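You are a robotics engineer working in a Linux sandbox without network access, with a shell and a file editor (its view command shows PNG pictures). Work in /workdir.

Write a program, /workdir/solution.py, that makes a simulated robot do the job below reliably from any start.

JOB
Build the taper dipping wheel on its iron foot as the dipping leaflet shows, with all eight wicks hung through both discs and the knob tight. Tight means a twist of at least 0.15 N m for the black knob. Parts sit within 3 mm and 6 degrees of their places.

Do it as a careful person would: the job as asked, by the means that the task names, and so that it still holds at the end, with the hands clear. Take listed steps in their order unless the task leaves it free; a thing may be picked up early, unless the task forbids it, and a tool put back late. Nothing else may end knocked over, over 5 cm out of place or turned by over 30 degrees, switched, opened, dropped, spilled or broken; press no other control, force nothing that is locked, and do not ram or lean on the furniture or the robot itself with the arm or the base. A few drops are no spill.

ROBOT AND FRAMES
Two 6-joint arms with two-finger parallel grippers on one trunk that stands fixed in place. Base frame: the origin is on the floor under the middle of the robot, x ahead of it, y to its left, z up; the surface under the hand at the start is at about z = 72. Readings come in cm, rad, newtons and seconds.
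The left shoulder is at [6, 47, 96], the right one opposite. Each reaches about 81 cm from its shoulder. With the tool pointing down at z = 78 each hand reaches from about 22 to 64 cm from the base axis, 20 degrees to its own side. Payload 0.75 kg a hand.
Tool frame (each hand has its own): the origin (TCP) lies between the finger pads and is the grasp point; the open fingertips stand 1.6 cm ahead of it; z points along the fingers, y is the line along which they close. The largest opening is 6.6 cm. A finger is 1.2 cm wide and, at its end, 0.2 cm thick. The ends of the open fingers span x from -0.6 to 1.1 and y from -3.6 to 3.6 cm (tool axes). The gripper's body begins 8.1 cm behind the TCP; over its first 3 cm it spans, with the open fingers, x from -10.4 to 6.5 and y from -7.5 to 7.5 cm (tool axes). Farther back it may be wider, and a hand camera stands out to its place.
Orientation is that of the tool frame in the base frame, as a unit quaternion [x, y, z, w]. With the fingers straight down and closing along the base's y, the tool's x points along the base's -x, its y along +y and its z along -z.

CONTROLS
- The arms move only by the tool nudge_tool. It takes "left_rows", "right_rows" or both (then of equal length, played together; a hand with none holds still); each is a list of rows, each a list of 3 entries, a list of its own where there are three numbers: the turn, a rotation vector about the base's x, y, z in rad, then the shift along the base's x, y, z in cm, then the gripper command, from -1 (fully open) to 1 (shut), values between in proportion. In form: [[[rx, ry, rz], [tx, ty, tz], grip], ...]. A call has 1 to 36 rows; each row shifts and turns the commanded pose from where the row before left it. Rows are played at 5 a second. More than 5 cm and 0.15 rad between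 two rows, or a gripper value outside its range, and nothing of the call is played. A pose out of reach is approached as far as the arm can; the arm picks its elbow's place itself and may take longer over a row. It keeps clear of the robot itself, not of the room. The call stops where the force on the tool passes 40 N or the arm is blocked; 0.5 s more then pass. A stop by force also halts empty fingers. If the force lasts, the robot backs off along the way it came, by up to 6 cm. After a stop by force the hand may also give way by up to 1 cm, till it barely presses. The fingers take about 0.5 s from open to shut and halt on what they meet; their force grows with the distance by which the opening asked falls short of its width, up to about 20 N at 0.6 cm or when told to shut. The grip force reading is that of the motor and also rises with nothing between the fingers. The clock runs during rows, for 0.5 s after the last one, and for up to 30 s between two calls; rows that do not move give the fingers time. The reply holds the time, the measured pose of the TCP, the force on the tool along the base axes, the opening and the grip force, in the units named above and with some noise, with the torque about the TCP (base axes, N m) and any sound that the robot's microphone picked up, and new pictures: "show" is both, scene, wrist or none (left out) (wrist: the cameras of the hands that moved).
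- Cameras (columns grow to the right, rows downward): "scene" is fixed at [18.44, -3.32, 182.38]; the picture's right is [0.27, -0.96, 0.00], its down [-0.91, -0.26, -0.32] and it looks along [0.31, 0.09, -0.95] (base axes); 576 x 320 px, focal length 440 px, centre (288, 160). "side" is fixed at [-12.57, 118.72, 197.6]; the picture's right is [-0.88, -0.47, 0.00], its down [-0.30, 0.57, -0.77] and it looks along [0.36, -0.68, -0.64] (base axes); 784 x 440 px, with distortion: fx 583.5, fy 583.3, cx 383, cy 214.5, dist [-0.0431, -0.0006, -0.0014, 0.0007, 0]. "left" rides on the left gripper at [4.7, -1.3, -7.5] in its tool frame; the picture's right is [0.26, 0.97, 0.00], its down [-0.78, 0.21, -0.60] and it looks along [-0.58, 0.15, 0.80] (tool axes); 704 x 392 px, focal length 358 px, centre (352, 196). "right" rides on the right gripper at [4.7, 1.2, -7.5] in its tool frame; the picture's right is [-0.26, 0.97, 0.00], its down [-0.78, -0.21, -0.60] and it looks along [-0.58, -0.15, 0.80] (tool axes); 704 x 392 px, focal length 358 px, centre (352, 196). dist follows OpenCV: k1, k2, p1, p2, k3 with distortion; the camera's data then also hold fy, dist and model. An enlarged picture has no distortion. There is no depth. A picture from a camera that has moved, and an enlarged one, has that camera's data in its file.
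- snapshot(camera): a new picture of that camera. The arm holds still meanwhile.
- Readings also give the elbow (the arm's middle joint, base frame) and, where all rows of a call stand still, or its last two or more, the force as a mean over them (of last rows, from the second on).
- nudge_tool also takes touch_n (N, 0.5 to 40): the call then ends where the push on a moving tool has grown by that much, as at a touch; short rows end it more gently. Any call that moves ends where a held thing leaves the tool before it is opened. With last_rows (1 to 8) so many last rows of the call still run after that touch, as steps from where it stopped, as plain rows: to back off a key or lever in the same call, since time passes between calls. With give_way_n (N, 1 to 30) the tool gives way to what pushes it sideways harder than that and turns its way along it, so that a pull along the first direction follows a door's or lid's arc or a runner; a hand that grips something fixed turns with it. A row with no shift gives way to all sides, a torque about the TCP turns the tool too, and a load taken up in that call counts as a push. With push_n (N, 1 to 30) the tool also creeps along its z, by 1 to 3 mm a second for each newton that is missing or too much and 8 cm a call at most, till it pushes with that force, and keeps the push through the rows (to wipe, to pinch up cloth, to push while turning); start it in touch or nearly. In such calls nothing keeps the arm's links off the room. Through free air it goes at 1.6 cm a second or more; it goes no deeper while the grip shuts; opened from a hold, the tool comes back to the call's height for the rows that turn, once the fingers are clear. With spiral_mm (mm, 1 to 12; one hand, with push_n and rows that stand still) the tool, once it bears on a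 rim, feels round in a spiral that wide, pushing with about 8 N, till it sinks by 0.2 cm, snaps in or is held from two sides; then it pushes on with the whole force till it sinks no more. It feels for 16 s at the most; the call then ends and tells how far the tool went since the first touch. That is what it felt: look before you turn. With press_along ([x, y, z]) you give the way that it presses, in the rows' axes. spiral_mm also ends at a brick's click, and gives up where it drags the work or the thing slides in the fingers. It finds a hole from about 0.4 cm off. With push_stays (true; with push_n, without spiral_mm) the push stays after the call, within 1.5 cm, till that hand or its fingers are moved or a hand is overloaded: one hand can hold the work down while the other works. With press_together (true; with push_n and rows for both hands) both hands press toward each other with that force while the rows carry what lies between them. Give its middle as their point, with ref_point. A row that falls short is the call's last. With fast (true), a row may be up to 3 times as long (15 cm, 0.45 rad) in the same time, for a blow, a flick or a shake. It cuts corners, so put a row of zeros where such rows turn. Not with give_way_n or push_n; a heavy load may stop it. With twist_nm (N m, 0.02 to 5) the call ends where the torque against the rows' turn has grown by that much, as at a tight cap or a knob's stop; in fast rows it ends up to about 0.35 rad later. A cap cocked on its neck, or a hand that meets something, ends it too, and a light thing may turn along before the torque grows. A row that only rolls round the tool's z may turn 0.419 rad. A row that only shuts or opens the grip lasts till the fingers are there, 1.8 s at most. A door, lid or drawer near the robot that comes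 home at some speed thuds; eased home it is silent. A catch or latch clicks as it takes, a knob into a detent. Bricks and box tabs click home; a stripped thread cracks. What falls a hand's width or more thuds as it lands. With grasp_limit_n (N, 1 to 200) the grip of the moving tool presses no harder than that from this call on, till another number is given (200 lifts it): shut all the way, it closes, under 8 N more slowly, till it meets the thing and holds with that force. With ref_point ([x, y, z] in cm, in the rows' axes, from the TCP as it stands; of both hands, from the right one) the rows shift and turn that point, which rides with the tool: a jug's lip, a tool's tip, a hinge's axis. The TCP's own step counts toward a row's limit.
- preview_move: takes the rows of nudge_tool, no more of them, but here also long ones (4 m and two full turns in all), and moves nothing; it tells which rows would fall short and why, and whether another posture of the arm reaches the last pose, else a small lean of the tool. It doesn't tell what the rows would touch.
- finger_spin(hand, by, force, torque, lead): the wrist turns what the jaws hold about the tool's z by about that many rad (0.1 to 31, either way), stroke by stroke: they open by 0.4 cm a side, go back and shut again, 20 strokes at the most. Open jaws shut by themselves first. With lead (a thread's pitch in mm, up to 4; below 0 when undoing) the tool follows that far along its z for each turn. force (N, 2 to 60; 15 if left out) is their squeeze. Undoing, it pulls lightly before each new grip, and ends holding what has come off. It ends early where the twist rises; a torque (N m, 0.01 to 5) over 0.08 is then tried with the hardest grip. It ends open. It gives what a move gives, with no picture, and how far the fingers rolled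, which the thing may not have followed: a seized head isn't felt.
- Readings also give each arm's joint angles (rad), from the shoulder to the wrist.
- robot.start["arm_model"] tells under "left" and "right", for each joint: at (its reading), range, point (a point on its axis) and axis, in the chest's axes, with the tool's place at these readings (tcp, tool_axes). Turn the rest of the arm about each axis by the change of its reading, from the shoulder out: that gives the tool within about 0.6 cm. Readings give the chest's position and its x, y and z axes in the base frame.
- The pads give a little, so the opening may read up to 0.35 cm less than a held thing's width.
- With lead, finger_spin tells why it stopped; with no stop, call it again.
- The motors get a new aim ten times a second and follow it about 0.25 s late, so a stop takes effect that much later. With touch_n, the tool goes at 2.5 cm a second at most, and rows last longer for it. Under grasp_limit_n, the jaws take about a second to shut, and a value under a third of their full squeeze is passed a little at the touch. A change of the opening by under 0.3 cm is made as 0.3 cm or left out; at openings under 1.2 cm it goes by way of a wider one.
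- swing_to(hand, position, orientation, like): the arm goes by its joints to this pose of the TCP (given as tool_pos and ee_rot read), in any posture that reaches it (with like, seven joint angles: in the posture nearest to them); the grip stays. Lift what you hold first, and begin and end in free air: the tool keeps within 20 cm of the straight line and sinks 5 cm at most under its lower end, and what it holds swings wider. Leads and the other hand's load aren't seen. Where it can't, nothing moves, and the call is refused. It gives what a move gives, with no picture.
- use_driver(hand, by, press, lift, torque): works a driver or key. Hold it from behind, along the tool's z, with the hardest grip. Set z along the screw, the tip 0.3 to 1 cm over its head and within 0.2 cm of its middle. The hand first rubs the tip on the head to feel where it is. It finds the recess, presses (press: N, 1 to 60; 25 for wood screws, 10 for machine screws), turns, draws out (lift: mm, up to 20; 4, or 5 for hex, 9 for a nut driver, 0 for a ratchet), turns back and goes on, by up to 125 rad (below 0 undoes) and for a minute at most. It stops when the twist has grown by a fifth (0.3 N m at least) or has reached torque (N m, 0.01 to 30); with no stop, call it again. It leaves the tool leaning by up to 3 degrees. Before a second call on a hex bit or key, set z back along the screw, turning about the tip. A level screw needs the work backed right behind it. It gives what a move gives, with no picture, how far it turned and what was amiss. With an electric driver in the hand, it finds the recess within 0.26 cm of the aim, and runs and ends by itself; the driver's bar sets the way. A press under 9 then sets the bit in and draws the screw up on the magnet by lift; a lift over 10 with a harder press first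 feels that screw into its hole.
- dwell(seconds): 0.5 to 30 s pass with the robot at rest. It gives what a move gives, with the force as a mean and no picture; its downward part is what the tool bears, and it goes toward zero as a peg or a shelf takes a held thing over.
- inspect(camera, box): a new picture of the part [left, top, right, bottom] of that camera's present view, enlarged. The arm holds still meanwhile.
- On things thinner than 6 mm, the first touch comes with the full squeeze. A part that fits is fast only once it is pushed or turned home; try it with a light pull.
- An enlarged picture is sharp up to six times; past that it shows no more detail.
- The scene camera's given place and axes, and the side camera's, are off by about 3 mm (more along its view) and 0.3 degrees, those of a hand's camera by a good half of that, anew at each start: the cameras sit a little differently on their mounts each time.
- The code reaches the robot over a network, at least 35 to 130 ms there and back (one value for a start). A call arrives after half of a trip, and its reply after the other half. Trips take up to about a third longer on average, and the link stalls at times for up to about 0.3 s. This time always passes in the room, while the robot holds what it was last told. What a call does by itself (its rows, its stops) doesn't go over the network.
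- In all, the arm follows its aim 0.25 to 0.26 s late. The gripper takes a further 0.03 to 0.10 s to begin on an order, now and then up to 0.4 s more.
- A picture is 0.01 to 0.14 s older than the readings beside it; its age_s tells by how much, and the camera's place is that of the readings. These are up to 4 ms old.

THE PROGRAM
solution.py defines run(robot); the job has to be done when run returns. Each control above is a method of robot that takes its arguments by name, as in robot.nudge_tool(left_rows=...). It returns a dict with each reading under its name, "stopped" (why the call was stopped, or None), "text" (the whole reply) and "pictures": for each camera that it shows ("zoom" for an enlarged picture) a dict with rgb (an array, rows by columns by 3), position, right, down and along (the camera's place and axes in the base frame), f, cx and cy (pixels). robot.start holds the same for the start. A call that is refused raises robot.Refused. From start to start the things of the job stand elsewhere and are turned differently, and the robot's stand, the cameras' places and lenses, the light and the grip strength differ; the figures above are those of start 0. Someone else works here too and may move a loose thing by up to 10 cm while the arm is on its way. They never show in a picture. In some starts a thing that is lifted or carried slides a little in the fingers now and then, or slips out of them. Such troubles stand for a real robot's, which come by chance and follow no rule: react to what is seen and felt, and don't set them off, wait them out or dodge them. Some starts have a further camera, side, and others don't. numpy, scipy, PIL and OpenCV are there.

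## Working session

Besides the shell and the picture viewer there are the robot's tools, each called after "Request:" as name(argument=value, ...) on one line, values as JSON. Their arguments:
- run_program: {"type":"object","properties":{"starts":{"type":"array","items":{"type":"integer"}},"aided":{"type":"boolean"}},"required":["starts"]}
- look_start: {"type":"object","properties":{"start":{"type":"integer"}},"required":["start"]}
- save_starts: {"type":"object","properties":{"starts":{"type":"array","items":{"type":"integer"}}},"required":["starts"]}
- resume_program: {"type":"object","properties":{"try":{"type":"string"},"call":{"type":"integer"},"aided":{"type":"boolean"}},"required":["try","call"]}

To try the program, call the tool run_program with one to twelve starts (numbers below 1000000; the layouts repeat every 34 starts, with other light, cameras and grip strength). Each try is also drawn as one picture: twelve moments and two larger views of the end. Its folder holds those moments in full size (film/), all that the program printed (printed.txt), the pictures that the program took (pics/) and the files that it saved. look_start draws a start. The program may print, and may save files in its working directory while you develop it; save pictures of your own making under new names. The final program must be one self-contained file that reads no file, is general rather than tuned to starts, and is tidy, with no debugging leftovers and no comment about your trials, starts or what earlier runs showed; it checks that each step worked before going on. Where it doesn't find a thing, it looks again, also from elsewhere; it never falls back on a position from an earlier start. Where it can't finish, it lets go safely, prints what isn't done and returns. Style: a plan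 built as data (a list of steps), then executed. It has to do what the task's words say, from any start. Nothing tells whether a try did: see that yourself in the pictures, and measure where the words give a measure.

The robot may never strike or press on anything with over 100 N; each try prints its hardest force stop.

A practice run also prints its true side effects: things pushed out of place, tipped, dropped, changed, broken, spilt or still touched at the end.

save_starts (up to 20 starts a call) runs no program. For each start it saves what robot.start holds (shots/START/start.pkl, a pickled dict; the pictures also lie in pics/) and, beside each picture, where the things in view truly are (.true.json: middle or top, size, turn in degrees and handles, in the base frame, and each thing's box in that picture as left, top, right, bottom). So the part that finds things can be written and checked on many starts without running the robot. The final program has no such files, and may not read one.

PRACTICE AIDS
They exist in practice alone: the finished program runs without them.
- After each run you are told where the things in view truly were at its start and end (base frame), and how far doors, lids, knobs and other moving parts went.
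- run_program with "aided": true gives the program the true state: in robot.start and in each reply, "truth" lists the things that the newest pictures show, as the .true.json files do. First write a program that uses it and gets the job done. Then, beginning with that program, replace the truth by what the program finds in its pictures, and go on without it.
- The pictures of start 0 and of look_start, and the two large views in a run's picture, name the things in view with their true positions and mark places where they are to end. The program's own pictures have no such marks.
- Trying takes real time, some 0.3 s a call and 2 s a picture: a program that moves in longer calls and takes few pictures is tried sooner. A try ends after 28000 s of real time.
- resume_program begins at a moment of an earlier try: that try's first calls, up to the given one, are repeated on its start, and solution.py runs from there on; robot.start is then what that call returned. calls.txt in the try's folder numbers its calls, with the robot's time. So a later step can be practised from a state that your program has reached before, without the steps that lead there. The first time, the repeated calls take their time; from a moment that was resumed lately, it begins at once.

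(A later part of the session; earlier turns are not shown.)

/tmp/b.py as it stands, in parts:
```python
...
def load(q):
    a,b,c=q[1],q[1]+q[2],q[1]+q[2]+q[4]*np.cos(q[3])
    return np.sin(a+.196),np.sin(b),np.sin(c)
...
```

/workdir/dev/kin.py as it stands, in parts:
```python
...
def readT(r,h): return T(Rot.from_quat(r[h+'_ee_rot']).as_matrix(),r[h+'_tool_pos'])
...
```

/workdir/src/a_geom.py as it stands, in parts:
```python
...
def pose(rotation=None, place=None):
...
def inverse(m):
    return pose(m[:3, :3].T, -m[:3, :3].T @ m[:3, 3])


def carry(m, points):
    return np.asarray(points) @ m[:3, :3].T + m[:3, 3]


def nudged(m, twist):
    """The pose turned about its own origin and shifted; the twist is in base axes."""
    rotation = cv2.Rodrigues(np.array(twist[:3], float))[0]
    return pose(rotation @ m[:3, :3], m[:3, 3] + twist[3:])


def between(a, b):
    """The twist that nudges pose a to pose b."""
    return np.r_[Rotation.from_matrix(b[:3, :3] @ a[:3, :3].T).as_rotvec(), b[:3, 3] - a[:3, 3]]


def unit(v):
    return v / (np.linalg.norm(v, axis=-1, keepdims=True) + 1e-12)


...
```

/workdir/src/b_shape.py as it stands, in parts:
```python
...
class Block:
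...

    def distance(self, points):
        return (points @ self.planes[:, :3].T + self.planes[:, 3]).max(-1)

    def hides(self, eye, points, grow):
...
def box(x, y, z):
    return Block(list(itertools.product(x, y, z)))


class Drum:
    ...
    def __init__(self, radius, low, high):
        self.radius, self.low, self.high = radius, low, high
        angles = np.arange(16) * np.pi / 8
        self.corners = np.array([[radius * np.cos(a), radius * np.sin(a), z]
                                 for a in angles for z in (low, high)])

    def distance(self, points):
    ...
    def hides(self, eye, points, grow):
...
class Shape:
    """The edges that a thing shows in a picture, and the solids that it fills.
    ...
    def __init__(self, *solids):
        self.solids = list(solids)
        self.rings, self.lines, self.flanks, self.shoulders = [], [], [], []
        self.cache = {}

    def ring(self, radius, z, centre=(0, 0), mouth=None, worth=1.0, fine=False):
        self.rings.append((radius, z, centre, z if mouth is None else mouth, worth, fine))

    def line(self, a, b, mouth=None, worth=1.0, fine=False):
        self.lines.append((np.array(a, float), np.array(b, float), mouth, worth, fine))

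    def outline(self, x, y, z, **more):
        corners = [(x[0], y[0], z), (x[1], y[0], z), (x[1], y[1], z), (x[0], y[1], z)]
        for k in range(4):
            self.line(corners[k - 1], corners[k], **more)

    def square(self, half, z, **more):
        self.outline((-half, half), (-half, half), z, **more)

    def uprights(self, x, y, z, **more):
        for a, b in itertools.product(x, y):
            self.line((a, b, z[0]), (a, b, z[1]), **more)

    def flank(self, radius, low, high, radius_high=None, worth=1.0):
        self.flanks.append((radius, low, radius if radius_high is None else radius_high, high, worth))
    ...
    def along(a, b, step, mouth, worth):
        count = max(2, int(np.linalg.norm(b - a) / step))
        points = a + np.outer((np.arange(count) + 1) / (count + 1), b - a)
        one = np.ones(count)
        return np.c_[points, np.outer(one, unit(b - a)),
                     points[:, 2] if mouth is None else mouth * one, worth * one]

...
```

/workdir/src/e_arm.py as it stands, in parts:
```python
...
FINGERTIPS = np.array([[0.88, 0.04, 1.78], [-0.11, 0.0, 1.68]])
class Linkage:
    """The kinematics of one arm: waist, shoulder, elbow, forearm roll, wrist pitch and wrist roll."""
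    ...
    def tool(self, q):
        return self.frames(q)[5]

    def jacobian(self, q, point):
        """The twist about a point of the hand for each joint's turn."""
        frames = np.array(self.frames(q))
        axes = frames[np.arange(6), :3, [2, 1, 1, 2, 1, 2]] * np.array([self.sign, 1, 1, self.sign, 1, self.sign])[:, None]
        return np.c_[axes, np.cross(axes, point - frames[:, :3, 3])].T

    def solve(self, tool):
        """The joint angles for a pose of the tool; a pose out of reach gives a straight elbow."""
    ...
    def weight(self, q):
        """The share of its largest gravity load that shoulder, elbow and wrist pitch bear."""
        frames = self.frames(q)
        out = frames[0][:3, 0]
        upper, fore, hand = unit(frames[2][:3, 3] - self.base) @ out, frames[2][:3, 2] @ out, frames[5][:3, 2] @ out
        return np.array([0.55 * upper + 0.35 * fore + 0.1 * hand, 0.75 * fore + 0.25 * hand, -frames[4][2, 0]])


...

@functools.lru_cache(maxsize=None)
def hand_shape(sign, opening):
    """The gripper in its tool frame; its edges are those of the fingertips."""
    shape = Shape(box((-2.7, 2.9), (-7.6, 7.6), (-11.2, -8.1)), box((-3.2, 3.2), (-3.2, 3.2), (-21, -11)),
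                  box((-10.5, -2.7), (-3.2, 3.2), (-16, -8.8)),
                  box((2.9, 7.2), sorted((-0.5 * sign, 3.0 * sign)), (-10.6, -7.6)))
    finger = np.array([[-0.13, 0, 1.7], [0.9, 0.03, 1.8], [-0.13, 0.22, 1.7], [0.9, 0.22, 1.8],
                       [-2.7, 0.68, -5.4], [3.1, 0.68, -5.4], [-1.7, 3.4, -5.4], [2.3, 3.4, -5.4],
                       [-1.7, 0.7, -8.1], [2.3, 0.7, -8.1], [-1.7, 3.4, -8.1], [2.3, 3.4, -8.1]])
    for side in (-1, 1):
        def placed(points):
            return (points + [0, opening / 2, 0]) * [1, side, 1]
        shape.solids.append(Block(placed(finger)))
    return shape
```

View /tmp/g.png

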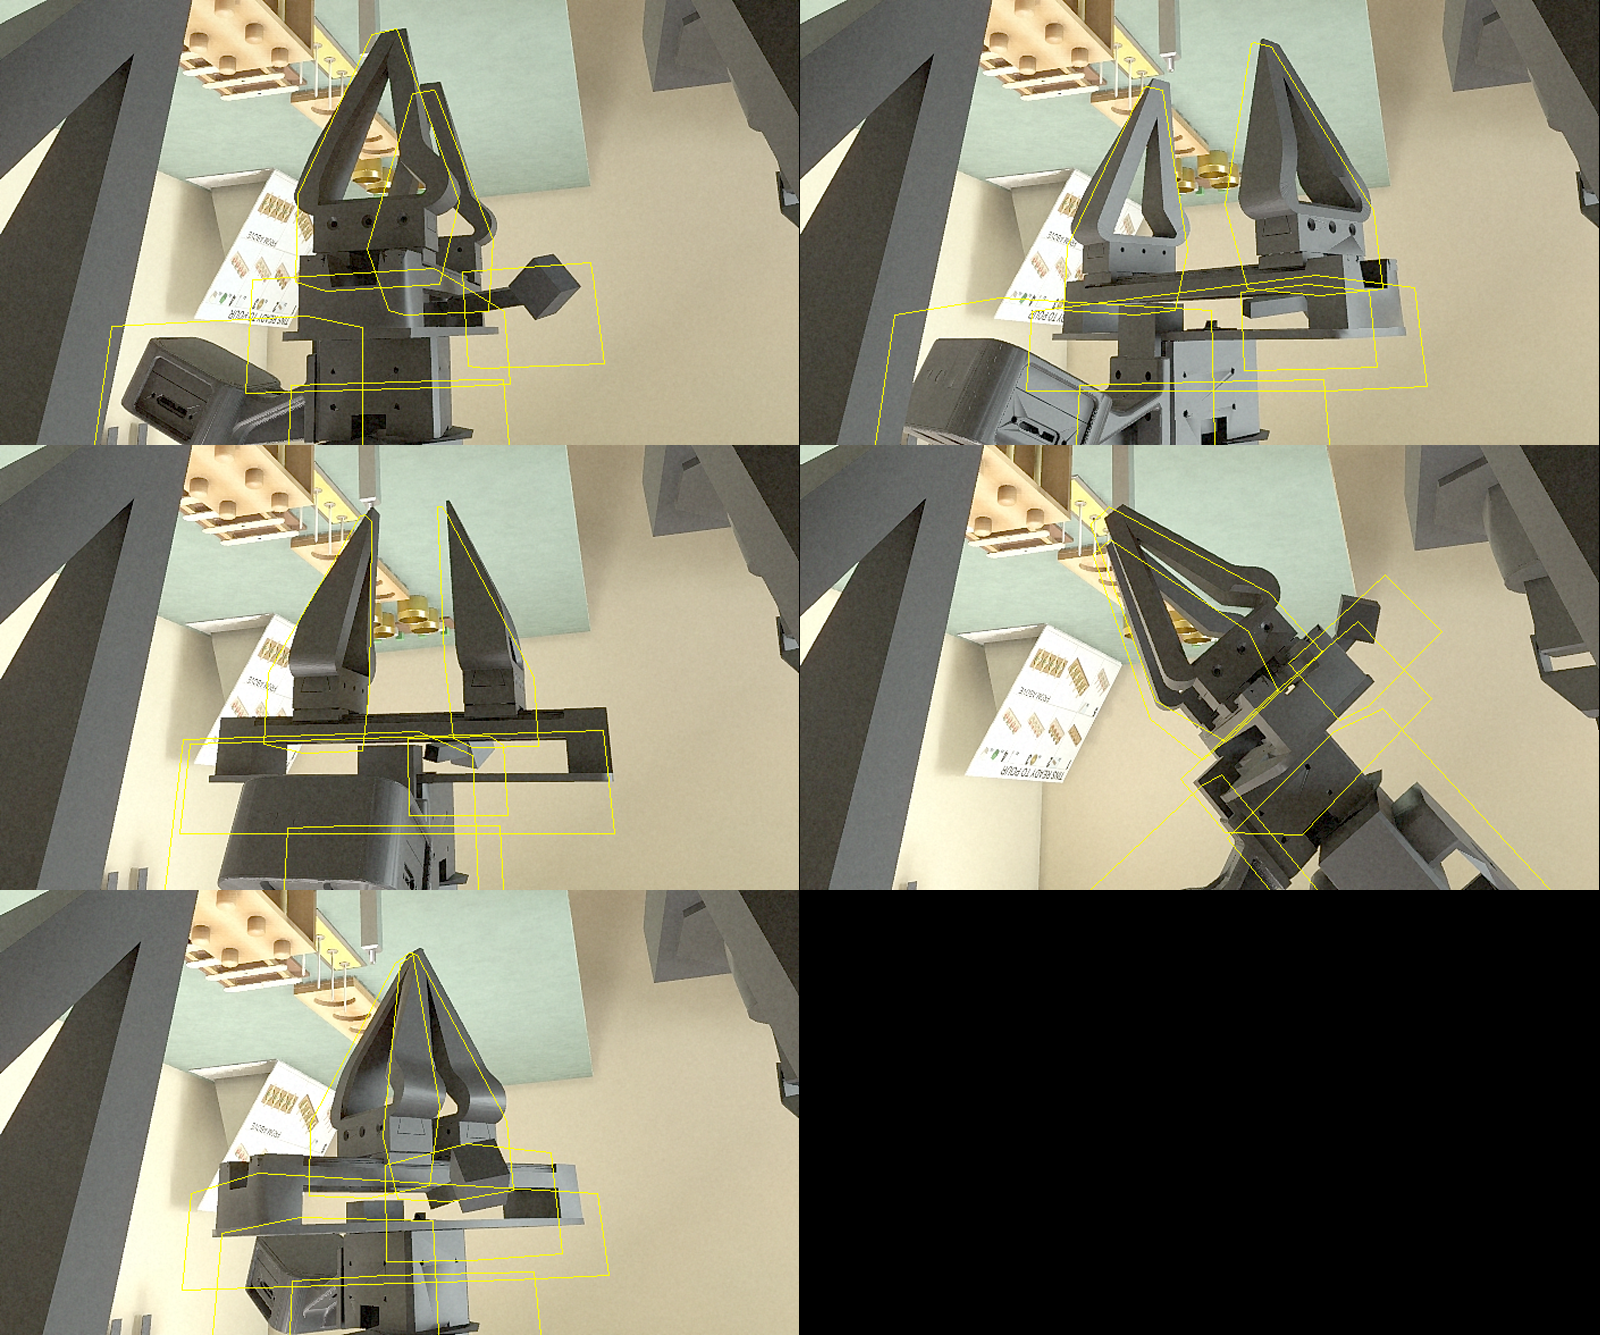

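```bash
cd /workdir && cat > /tmp/a.py <<'EOF'
import sys
sys.path.insert(0,'dev'); from lib import *; import kin
base={'left':kin.tool([44,16,92],35,-40),'right':kin.tool([44,-10,92],20,45)}
for s in(1,2):
  L=pickle.load(open('runs/007_start%d/log.pkl'%s,'rb'))
  for h in base:
    K=Linkage(h); q0=K.solve(base[h]); assert np.allclose(K.tool(q0),base[h]); E=[];Tq=[]
    for e in L:
        r=e['r']; q=K.solve(kin.readT(r,h)); J=K.jacobian(q,np.array(r[h+'_tool_pos'])); J[3:]/=100
        Tq.append(J.T@np.r_[r[h+'_moment'],r[h+'_wrist_force']]); E.append(e['q'][h]-e['path'][-1])
    E=np.array(E)*1e-3;Tq=np.array(Tq)
    print(s,h,'k',np.array([np.polyfit(E[:,j],Tq[:,j],1)[0] for j in range(6)]),'tau range',Tq.min(0),Tq.max(0),'corr',np.array([np.corrcoef(E[:,j],Tq[:,j])[0,1] for j in range(6)]),K.weight(q0))
    if s==1 and h=='right':
        for e,t in list(zip(E,Tq))[:42:2]: print((e*1e3).round(1),t)
EOF
python3 /tmp/a.py
```

```text
1 left k [ 10.468 114.606 143.489  -0.522  55.943   1.561] tau range [-0.92  -1.585 -1.35  -0.132 -0.592 -0.074] [0.801 2.329 1.702 0.143 0.757 0.09 ] corr [ 0.107  0.937  0.775 -0.087  0.656  0.362] [0.572 0.782 0.573]
1 right k [ 14.144 100.285 119.547   9.289  45.912   3.346] tau range [-0.619 -1.77  -1.678 -0.291 -0.881 -0.1  ] [0.703 2.481 2.273 0.24  1.469 0.101] corr [0.126 0.882 0.59  0.35  0.433 0.267] [0.686 0.793 0.342]
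[ -9.5  20.8   4.8  33.6  23.1 -23.5] [0.2   2.123 1.067 0.156 0.19  0.043]
[ -9.8  -7.1 -10.   24.4  13.4 -29.4] [-0.133 -1.323 -1.039 -0.15  -0.267 -0.08 ]
[ -9.8  -9.3  -3.3  31.7   8.4 -31.5] [-0.088 -0.991 -0.549 -0.036 -0.124 -0.003]
[-10.8 -10.1  -3.   27.   10.  -30.4] [ 0.205 -1.454 -0.901  0.05  -0.127 -0.023]
[ -7.3  -6.8  -4.4  25.6  13.9 -26.4] [ 0.121 -0.437  0.566  0.089  0.408  0.029]
[ -7.8  -9.7  -4.8  23.   11.3 -26.6] [-0.238 -1.095 -1.195 -0.112 -0.481 -0.035]
[ -7.  -11.1  -2.3  21.2   9.7 -18.7] [ 0.222 -1.047 -0.95   0.048 -0.312 -0.011]
[ -7.  -13.3   1.   18.9   6.9 -23.2] [ 0.079 -1.334 -1.007 -0.057 -0.143 -0.087]
[-10.  -12.1  -0.7  27.5   6.9 -28.9] [-0.125 -1.399 -1.369  0.01  -0.454  0.015]
[ -5.7  -9.5   6.2  27.6  12.6 -22.7] [-0.253 -0.139  0.633 -0.018  0.553  0.025]
[ -4.2  -5.2   4.9  22.7  16.4 -21.1] [-0.378  0.757  2.273 -0.038  1.276  0.062]
[ -5.5  -0.8   5.8  26.9  13.  -23.4] [ 0.28   0.41   0.323 -0.021  0.219 -0.043]
[ -6.    3.4   8.3  25.9  14.2 -24.1] [0.283 1.31  1.828 0.108 0.902 0.01 ]
[ -4.8   6.4   7.5  26.5  14.9 -21.2] [0.008 1.435 1.704 0.03  0.668 0.044]
[ -3.   12.2   4.2  24.2  19.9 -17. ] [0.323 1.549 1.33  0.24  0.496 0.086]
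[ -6.4  15.2   6.3  27.9  12.9 -21.2] [ 0.153  2.278  1.07   0.139 -0.045  0.081]
[ -6.3  17.9  -0.7  31.   17.3 -21.2] [ 0.579  1.588  1.128  0.164  0.142 -0.014]
[ -4.1  20.2  -1.7  28.6  21.8 -20.3] [ 0.251  2.004  0.925  0.186 -0.114  0.101]
[ -3.9  20.4   0.4  31.2  23.9 -20.3] [0.029 1.871 1.144 0.025 0.217 0.023]
[ -4.7  16.3   4.9  27.7  16.7 -21.7] [-0.153  1.661  0.404 -0.106 -0.159 -0.024]
[ -5.1 -11.6  -4.7  17.6   8.1 -20.4] [-0.404 -1.443 -1.021 -0.224 -0.376 -0.055]
2 left k [ 19.695  95.832 107.9    -1.037  48.143   1.355] tau range [-0.595 -1.552 -1.577 -0.141 -0.682 -0.088] [0.726 2.275 1.908 0.12  0.93  0.084] corr [ 0.3    0.904  0.518 -0.137  0.572  0.27 ] [0.572 0.782 0.573]
2 right k [ 1.009 69.753 15.838 10.904 57.018  2.995] tau range [-0.648 -1.56  -2.214 -0.229 -1.276 -0.091] [0.824 2.038 2.232 0.18  1.239 0.085] corr [0.009 0.761 0.085 0.354 0.475 0.35 ] [0.686 0.793 0.342]
```

```bash
cd /workdir && python3 - <<'EOF'
import re
s=open('src/e_arm.py').read()
i=s.index('@functools.lru_cache')
s=s[:i]+'''@functools.lru_cache(maxsize=None)
def hand_shape(sign, opening):
    """The gripper in its tool frame.  Its first two solids are the fingers; its edges are their tips'."""
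    finger = np.array([[-0.12, 0, 1.69], [0.89, 0.03, 1.79], [-0.12, 0.22, 1.69], [0.89, 0.22, 1.79],
                       [-2.5, 0.62, -4.7], [3.0, 0.62, -4.7], [-2.5, 3.3, -4.7], [3.0, 3.3, -4.7],
                       [-1.7, 0.7, -7.1], [2.3, 0.7, -7.1], [-1.7, 3.4, -7.1], [2.3, 3.4, -7.1]])
    a, b = FINGERTIPS
    outline = np.array([a + 2.5 * np.array([0.19, 0.47, -1]), a, b, b + 4 * np.array([-0.353, 0.096, -1])])
    fingers, outlines = ([(p + [0, opening / 2, 0]) * [1, side, 1] for side in (-1, 1)] for p in (finger, outline))
    shape = Shape(*map(Block, fingers), box((-2.3, 2.7), (-7.6, 7.6), (-9.8, -7.1)),
                  box((-2.8, 2.8), (-3.2, 3.2), (-22, -9.8)), box((-10.5, -2.3), (-4.4, 4.4), (-17, -9.6)),
                  box((2.7, 6.6), sorted((0.0, 2.7 * sign)), (-9.5, -7.6)))
    for points in outlines:
        for k in range(3):
            shape.line(points[k], points[k + 1])
    return shape


@functools.lru_cache(maxsize=None)
def fingertip_shape(sign, opening):
    shape = Shape()
    shape.lines = hand_shape(sign, opening).lines
    return shape
'''
open('src/e_arm.py','w').write(s)

s=open('src/b_shape.py').read()
s=s.replace('''    def distance(self, points):
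        return (points @''','''    def skin(self, step):
        """Points along the solid's edges and diagonals."""
        faces = ConvexHull(self.corners).simplices
        pairs = {tuple(sorted((f[k - 1], f[k]))) for f in faces for k in range(3)}
        return np.vstack([np.linspace(a, b, int(np.linalg.norm(b - a) / step) + 2)
                          for a, b in self.corners[list(pairs)]])

    def distance(self, points):
        return (points @''')
s=s.replace('''        angles = np.arange(16) * np.pi / 8
        self.corners = np.array([[radius * np.cos(a), radius * np.sin(a), z]
                                 for a in angles for z in (low, high)])
''','''        self.corners = self.skin(max(high - low, radius / 2))

    def skin(self, step):
        angles = np.linspace(0, 2 * np.pi, max(6, int(2 * np.pi * self.radius / min(step, self.radius / 2))), endpoint=False)
        levels = np.linspace(self.low, self.high, int((self.high - self.low) / step) + 2)
        return np.array([[self.radius * np.cos(a), self.radius * np.sin(a), z] for a in angles for z in levels])
''')
s=s.replace('''        self.cache = {}

    def ring''','''        self.cache = {}

    @functools.cached_property
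    def corners(self):
        return np.vstack([solid.corners for solid in self.solids])

    @functools.cached_property
    def skin(self):
        return np.unique(np.vstack([s.skin(np.clip(np.ptp(s.corners, axis=0).min() / 2, 0.8, 2.0))
                                    for s in self.solids]).round(1), axis=0)

    @functools.cached_property
    def ball(self):
        """The middle and the radius of a ball round the solids."""
        middle = (self.corners.min(0) + self.corners.max(0)) / 2
        return middle, np.linalg.norm(self.corners - middle, axis=1).max()

    def distance(self, points):
        return np.min([solid.distance(points) for solid in self.solids], axis=0)

    def ring''')
open('src/b_shape.py','w').write(s)
EOF
cat > src/d_fit.py <<'EOF'


# ---------------------------------------------------------------- fitting shapes to pictures

EDGE_STEP = 2.5


@dataclass(eq=False)
class Body:
    """A shape at a pose.  What lies within its margin counts as hidden by it."""
    shape: Shape
    pose: np.ndarray
    margin: float = 0.08

    @property
    def middle(self):
        return carry(self.pose, self.shape.ball[0])


class Lens:
    """A pinhole camera at a pose.  Its screens ride with it: they are its own fingers."""

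    def __init__(self, camera_pose, f, centre, size, screens=()):
        self.pose, self.f, self.centre, self.size = camera_pose, f, np.asarray(centre), np.asarray(size)
        self.screens = list(screens)

    @property
    def eye(self):
        return self.pose[:3, 3]

    def project(self, points):
        local = carry(inverse(self.pose), points)
        depth = np.maximum(local[..., 2], 0.5)
        return local[..., :2] / depth[..., None] * self.f + self.centre, depth

    def on_level(self, pixels, z):
        flat = (np.asarray(pixels, float) - self.centre) / self.f
        rays = np.concatenate([flat, np.ones(flat.shape[:-1] + (1,))], -1) @ self.pose[:3, :3].T
        return self.eye + rays * ((z - self.eye[2]) / np.minimum(rays[..., 2:], -1e-3))

    def inside(self, pixels, border=3):
        return ((pixels > border) & (pixels < self.size - 1 - border)).all(-1)

    def shows(self, points, others=()):
        """Which points lie in the picture, hidden neither by the other bodies nor by the screens."""
        seen = self.inside(self.project(points)[0])
        rays = unit(points - self.eye)
        for body, frame in [(b, b.pose) for b in others] + [(b, self.pose @ b.pose) for b in self.screens]:
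            middle, radius = body.shape.ball
            toward = carry(frame, middle) - self.eye
            near = seen & (toward @ toward - np.maximum(rays @ toward, 0) ** 2 < (radius + body.margin) ** 2)
            if near.any():
                back = inverse(frame)
                eye, local = carry(back, self.eye), carry(back, points[near])
                seen[near] = ~np.any([solid.hides(eye, local, body.margin) for solid in body.shape.solids], axis=0)
        return seen

    def edges(self, body, others=(), pitch=5.0):
        """The rows of a body's edges that it shows, about `pitch` pixels apart."""
        eye = carry(inverse(body.pose), self.eye)
        step = 2 ** (np.round(2 * np.log2(pitch * np.linalg.norm(eye) / self.f)) / 2)
        rows = body.shape.edges(eye, step)
        return rows[self.shows(carry(body.pose, rows[:, [0, 1, 6]]), [b for b in others if b is not body])]


class View(Lens):
    """A picture with its lens."""

    def __init__(self, picture, camera_pose, screens=()):
        self.rgb = cv2.GaussianBlur(np.asarray(picture["rgb"], np.float32)[..., :3], (0, 0), 0.8)
        super().__init__(camera_pose, picture["f"], [picture["cx"] - 0.5, picture["cy"] - 0.5],
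                         self.rgb.shape[1::-1], screens)
        self.maps = {}

    def sample(self, pixels):
        grid = pixels.astype(np.float32).reshape(len(pixels), -1, 2)
        return cv2.remap(self.rgb, grid, None, cv2.INTER_LINEAR,
                         borderMode=cv2.BORDER_REPLICATE).reshape(pixels.shape[:-1] + (3,))

    def edge_maps(self, cell):
        """For eight directions, how surely an edge runs through each cell of the picture."""
        if cell not in self.maps:
            small = cv2.resize(self.rgb, None, fx=1 / cell, fy=1 / cell, interpolation=cv2.INTER_AREA)
            gain = np.sqrt(110 / (small.mean(2, keepdims=True) + 25)) / 8
            dx, dy = cv2.Sobel(small, -1, 1, 0) * gain, cv2.Sobel(small, -1, 0, 1) * gain
            xx, xy, yy = (dx * dx).sum(2), (dx * dy).sum(2), (dy * dy).sum(2)
            layers = []
            for a in np.arange(8) * np.pi / 8:
                power = np.abs(xx * np.cos(a) ** 2 + 2 * xy * np.cos(a) * np.sin(a) + yy * np.sin(a) ** 2)
                layers.append(power / (power + (1.6 * EDGE_STEP) ** 2) * (power / (xx + yy + 1e-6)) ** 3)
            self.maps[cell] = np.array(layers, np.float32)
        return self.maps[cell]


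class Trace:
    """The edge points of a body that one view shows."""

    def __init__(self, view, body, others=(), pitch=5.0):
        self.view, self.body = view, body
        self.rows = view.edges(body, others, pitch)
        self.worth = self.rows[:, 7]
        self.update()
        ahead = self.points + 0.01 * self.rows[:, 3:6] @ body.pose[:3, :3].T
        self.along = unit(view.project(ahead)[0] - self.pixels)
        self.normals, self.origin = self.along @ [[0, 1], [-1, 0]], self.pixels

    def update(self):
        self.points = carry(self.body.pose, self.rows[:, :3])
        self.pixels, self.depth = self.view.project(self.points)

    def search(self, reach):
        """Finds the colour steps across each edge point, within reach (cm)."""
        half = int(np.clip(reach * self.view.f / np.median(self.depth), 4, 70)) + 2
        offsets = np.arange(-half, half + 1)
        across = self.origin[:, None] + offsets[:, None] * self.normals[:, None]
        profile = sum(self.view.sample(across + k * self.along[:, None]) for k in (-1.5, 0, 1.5)) / 3
        slope = np.linalg.norm(profile[:, 2:] - profile[:, :-2], axis=2) / 2
        slope *= np.sqrt(110 / (profile[:, 1:-1].mean(2) + 25))
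        before, peak, after = slope[:, :-2], slope[:, 1:-1], slope[:, 2:]
        found = (peak > before) & (peak >= after) & self.view.inside(across[:, 2:-2], 1)
        self.offsets = offsets[2:-2] + np.clip(
            0.5 * (before - after) / np.minimum(before - 2 * peak + after, -1e-6), -0.5, 0.5)
        self.strength = found * peak ** 3 / (peak ** 3 + EDGE_STEP ** 3)

    def match(self, blur):
        """Each point's offset to its likeliest step (px), its weight and the width of the match."""
        moved = ((self.pixels - self.origin) * self.normals).sum(1)
        width = np.hypot(blur * self.view.f / self.depth, 0.6)
        miss = self.offsets - moved[:, None]
        likely = self.strength * np.exp(-0.5 * (miss / width[:, None]) ** 2)
        index = np.arange(len(miss)), likely.argmax(1)
        return miss[index], likely[index], width

    def gradient(self):
        """How each point moves across its edge (px) when it is shifted in the base frame."""
        flat = (self.pixels - self.view.centre) / self.view.f
        local = np.c_[self.normals, -(self.normals * flat).sum(1)]
        return local @ self.view.pose[:3, :3].T * (self.view.f / self.depth)[:, None]


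def agreement(view, body, others=(), blur=0.015):
    """The share of a body's edge points that lie on an edge of the picture, and their number."""
    trace = Trace(view, body, others)
    if len(trace.rows) < 4:
        return 0.0, 0.0
    trace.search(3 * blur)
    return trace.match(blur)[1] @ trace.worth / trace.worth.sum(), trace.worth.sum()


def fit(view, bodies, prior, reach, others=(), centre=None):
    """Moves the view and the bodies till their shapes lie on the picture's edges.

    `prior` is the joint covariance of their twists, the view's first, about the poses in `centre`.
    Returns the covariance that is left.
    """
    free = [view] + list(bodies)
    centre = centre or [thing.pose for thing in free]
    information = np.linalg.inv(prior)
    everything = list(dict.fromkeys(list(bodies) + list(others)))
    for blur in [b for b in reach / 2 * 0.45 ** np.arange(8) if b > 0.012] + [0.008]:
        traces = [(k, Trace(view, body, everything)) for k, body in enumerate(bodies, 1)]
        traces = [(k, trace) for k, trace in traces if len(trace.rows) > 3]
        for _, trace in traces:
            trace.search(3 * blur)
        for _ in range(4):
            total = information.copy()
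            pull = -information @ np.concatenate([between(a, b.pose) for a, b in zip(centre, free)])
            for k, trace in traces:
                trace.update()
                miss, weight, width = trace.match(blur)
                weight = weight * trace.worth / width ** 2
                gradient = trace.gradient()
                rows = np.c_[np.cross(gradient, trace.points - view.eye), -gradient,
                             np.cross(trace.points - trace.body.pose[:3, 3], gradient), gradient]
                slots = np.r_[0:6, 6 * k:6 * k + 6]
                total[np.ix_(slots, slots)] += rows.T @ (rows * weight[:, None])
                pull[slots] += rows.T @ (weight * miss)
            for thing, twist in zip(free, np.linalg.solve(total, pull).reshape(-1, 6)):
                thing.pose = nudged(thing.pose, twist)
    return np.linalg.inv(total)


def best_shift(view, bodies, reach, others=(), grain=0.12):
    """Slides the bodies' outline over a picture.  Returns the best score and the shift (cm) that gives it."""
    traces = [Trace(view, body, list(bodies) + list(others), pitch=7.0) for body in bodies]
    pixels, normals, worths, depths = (np.concatenate([getattr(t, name) for t in traces])
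                                       for name in ("pixels", "normals", "worth", "depth"))
    if len(pixels) < 8:
        return 0.0, np.zeros(3)
    depth = np.median(depths)
    cell = max(1.0, 2 ** (np.round(2 * np.log2(grain * view.f / depth)) / 2))
    half = int(reach * view.f / depth / cell) + 1
    bins = np.round(np.arctan2(normals[:, 1], normals[:, 0]) / np.pi * 8).astype(int) % 8
    spots = np.round((pixels + 0.5) / cell - 0.5).astype(int)
    padded = np.pad(view.edge_maps(cell), ((0, 0), (half + 1, half + 1), (half + 1, half + 1)), constant_values=0.1)
    score = np.zeros((2 * half + 1,) * 2, np.float32)
    for k, (u, v), worth in zip(bins, spots + 1, worths):
        score += worth * padded[k, v:v + 2 * half + 1, u:u + 2 * half + 1]
    grid = np.arange(-half, half + 1) / half
    score *= (1 - 0.1 * (grid ** 2 + grid[:, None] ** 2)) / worths.sum()
    v, u = np.unravel_index(score.argmax(), score.shape)
    return float(score[v, u]), view.pose[:3, :2] @ [u - half, v - half] * cell * depth / view.f
EOF
python3 - <<'EOF'
import pickle,json
st=pickle.load(open('/workdir/shots/0/start.pkl','rb'))
print(st.keys()); print({k:(v if k!='rgb' else v.shape) for k,v in st['pictures']['left'].items()}); print({k:(v if k!='rgb' else v.shape) for k,v in st['pictures']['side'].items()})
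s,L=pickle.load(open('/workdir/runs/006_start8/log.pkl','rb'))
print({k:(v if k!='rgb' else v.shape) for k,v in L[0]['pics'][1].items()})
for t in s['truth']: print(t)
print(L[0]['r']['truth'][:3])
EOF
```

```text
dict_keys(['stopped', 'text', 't', 'left_tool_pos', 'left_ee_rot', 'left_wrist_force', 'left_moment', 'left_gripper_width', 'left_grasp_force', 'left_joint angles', 'left_elbow', 'right_tool_pos', 'right_ee_rot', 'right_wrist_force', 'right_moment', 'right_gripper_width', 'right_grasp_force', 'right_joint angles', 'right_elbow', 'chest position', 'chest axes', 'pictures', 'arm_model'])
{'position': array([ 33.43,  34.24, 109.62]), 'right': array([-0.2548,  0.967 ,  0.0073]), 'down': array([0.7854, 0.2025, 0.585 ]), 'along': array([ 0.5642,  0.1547, -0.8111]), 'f': 358.5, 'cx': 352.0, 'cy': 196.0, 'age_s': 0.024, 'rgb': (392, 704, 3)}
{'position': array([-12.57, 118.72, 197.6 ]), 'right': array([-0.8827, -0.4698,  0.    ]), 'down': array([-0.3008,  0.5652, -0.7682]), 'along': array([ 0.3609, -0.6781, -0.6403]), 'f': 583.5, 'cx': 383.0, 'cy': 214.5, 'fy': 583.3, 'dist': array([-0.0431, -0.0006, -0.0014,  0.0007,  0.    ]), 'model': 'radial', 'age_s': 0.053, 'rgb': (440, 784, 3)}
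{'position': array([ 35.31, -25.55,  93.94]), 'right': array([-0.327 ,  0.9449,  0.0108]), 'down': array([0.9115, 0.3124, 0.2674]), 'along': array([ 0.2492,  0.0973, -0.9635]), 'f': 867.5, 'cx': 354.4, 'cy': 55.7, 'age_s': 0.022, 'rgb': (392, 704, 3)}
{'name': 'square post', 'centre': [41.0, 36.0, 79.9], 'size': [2.8, 2.8, 14.5], 'yaw': -90.0, 'tilt': 0, 'foot_top_z': [72.6, 87.1]}
{'name': 'red guide disc', 'centre': [44.1, -22.3, 73.6], 'size': [11.2, 11.2, 2.0], 'yaw': 108.0, 'tilt': 0, 'foot_top_z': [72.6, 74.6]}
{'name': 'blue wick disc', 'centre': [43.0, -41.4, 73.5], 'size': [11.2, 11.2, 2.2], 'yaw': -8.0, 'tilt': 4, 'foot_top_z': [72.0, 75.0]}
{'name': 'wooden sleeve', 'centre': [53.9, -33.0, 74.9], 'size': [2.8, 2.8, 4.6], 'yaw': -97.0, 'tilt': 0, 'foot_top_z': [72.6, 77.2]}
{'name': 'white keeper disc', 'centre': [61.1, -23.2, 73.4], 'size': [9.2, 9.2, 1.7], 'yaw': 52.0, 'tilt': 0, 'foot_top_z': [72.6, 74.3]}
{'name': 'weighted wick', 'centre': [50.0, 38.5, 79.0], 'size': [1.5, 1.5, 10.5], 'yaw': 0.0, 'tilt': 0, 'foot_top_z': [73.8, 84.3]}
{'name': 'weighted wick', 'centre': [50.0, 33.5, 79.0], 'size': [1.5, 1.5, 10.5], 'yaw': 0.0, 'tilt': 0, 'foot_top_z': [73.8, 84.3]}
{'name': 'weighted wick', 'centre': [50.0, 28.5, 79.0], 'size': [1.5, 1.5, 10.5], 'yaw': 0.0, 'tilt': 0, 'foot_top_z': [73.8, 84.3]}
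{'name': 'weighted wick', 'centre': [50.0, 23.5, 79.0], 'size': [1.5, 1.5, 10.5], 'yaw': 0.0, 'tilt': 0, 'foot_top_z': [73.8, 84.3]}
{'name': 'weighted wick', 'centre': [55.0, 38.5, 79.0], 'size': [1.5, 1.5, 10.5], 'yaw': 0.0, 'tilt': 0, 'foot_top_z': [73.8, 84.3]}
{'name': 'weighted wick', 'centre': [55.0, 33.5, 79.0], 'size': [1.5, 1.5, 10.5], 'yaw': 0.0, 'tilt': 0, 'foot_top_z': [73.8, 84.3]}
{'name': 'weighted wick', 'centre': [55.0, 28.5, 79.0], 'size': [1.5, 1.5, 10.5], 'yaw': 0.0, 'tilt': 0, 'foot_top_z': [73.8, 84.3]}
{'name': 'weighted wick', 'centre': [55.0, 23.5, 79.0], 'size': [1.5, 1.5, 10.5], 'yaw': 0.0, 'tilt': 0, 'foot_top_z': [73.8, 84.3]}
{'name': 'black knob', 'centre': [32.4, 34.0, 73.5], 'size': [3.4, 3.4, 3.0], 'yaw': -167.0, 'tilt': 0, 'foot_top_z': [72.0, 75.0]}
{'name': 'iron foot', 'centre': [47.0, 0.0, 73.7], 'size': [14.0, 14.0, 3.5], 'yaw': -90.0, 'tilt': 0, 'foot_top_z': [72.0, 75.5]}
{'name': 'wick rack board', 'centre': [47.0, 31.0, 77.4], 'size': [22.0, 21.0, 10.8], 'yaw': -90.0, 'tilt': 0, 'foot_top_z': [72.0, 82.8]}
[{'name': 'square post', 'centre': [41.0, 36.0, 79.9], 'size': [2.8, 2.8, 14.5], 'yaw': -90.0, 'tilt': 0, 'foot_top_z': [72.6, 87.1]}, {'name': 'red guide disc', 'centre': [44.1, -22.3, 73.6], 'size': [11.2, 11.2, 2.0], 'yaw': 108.0, 'tilt': 0, 'foot_top_z': [72.6, 74.6]}, {'name': 'blue wick disc', 'centre': [43.0, -41.4, 73.5], 'size': [11.2, 11.2, 2.2], 'yaw': -8.0, 'tilt': 4, 'foot_top_z': [72.0, 75.0]}]
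```

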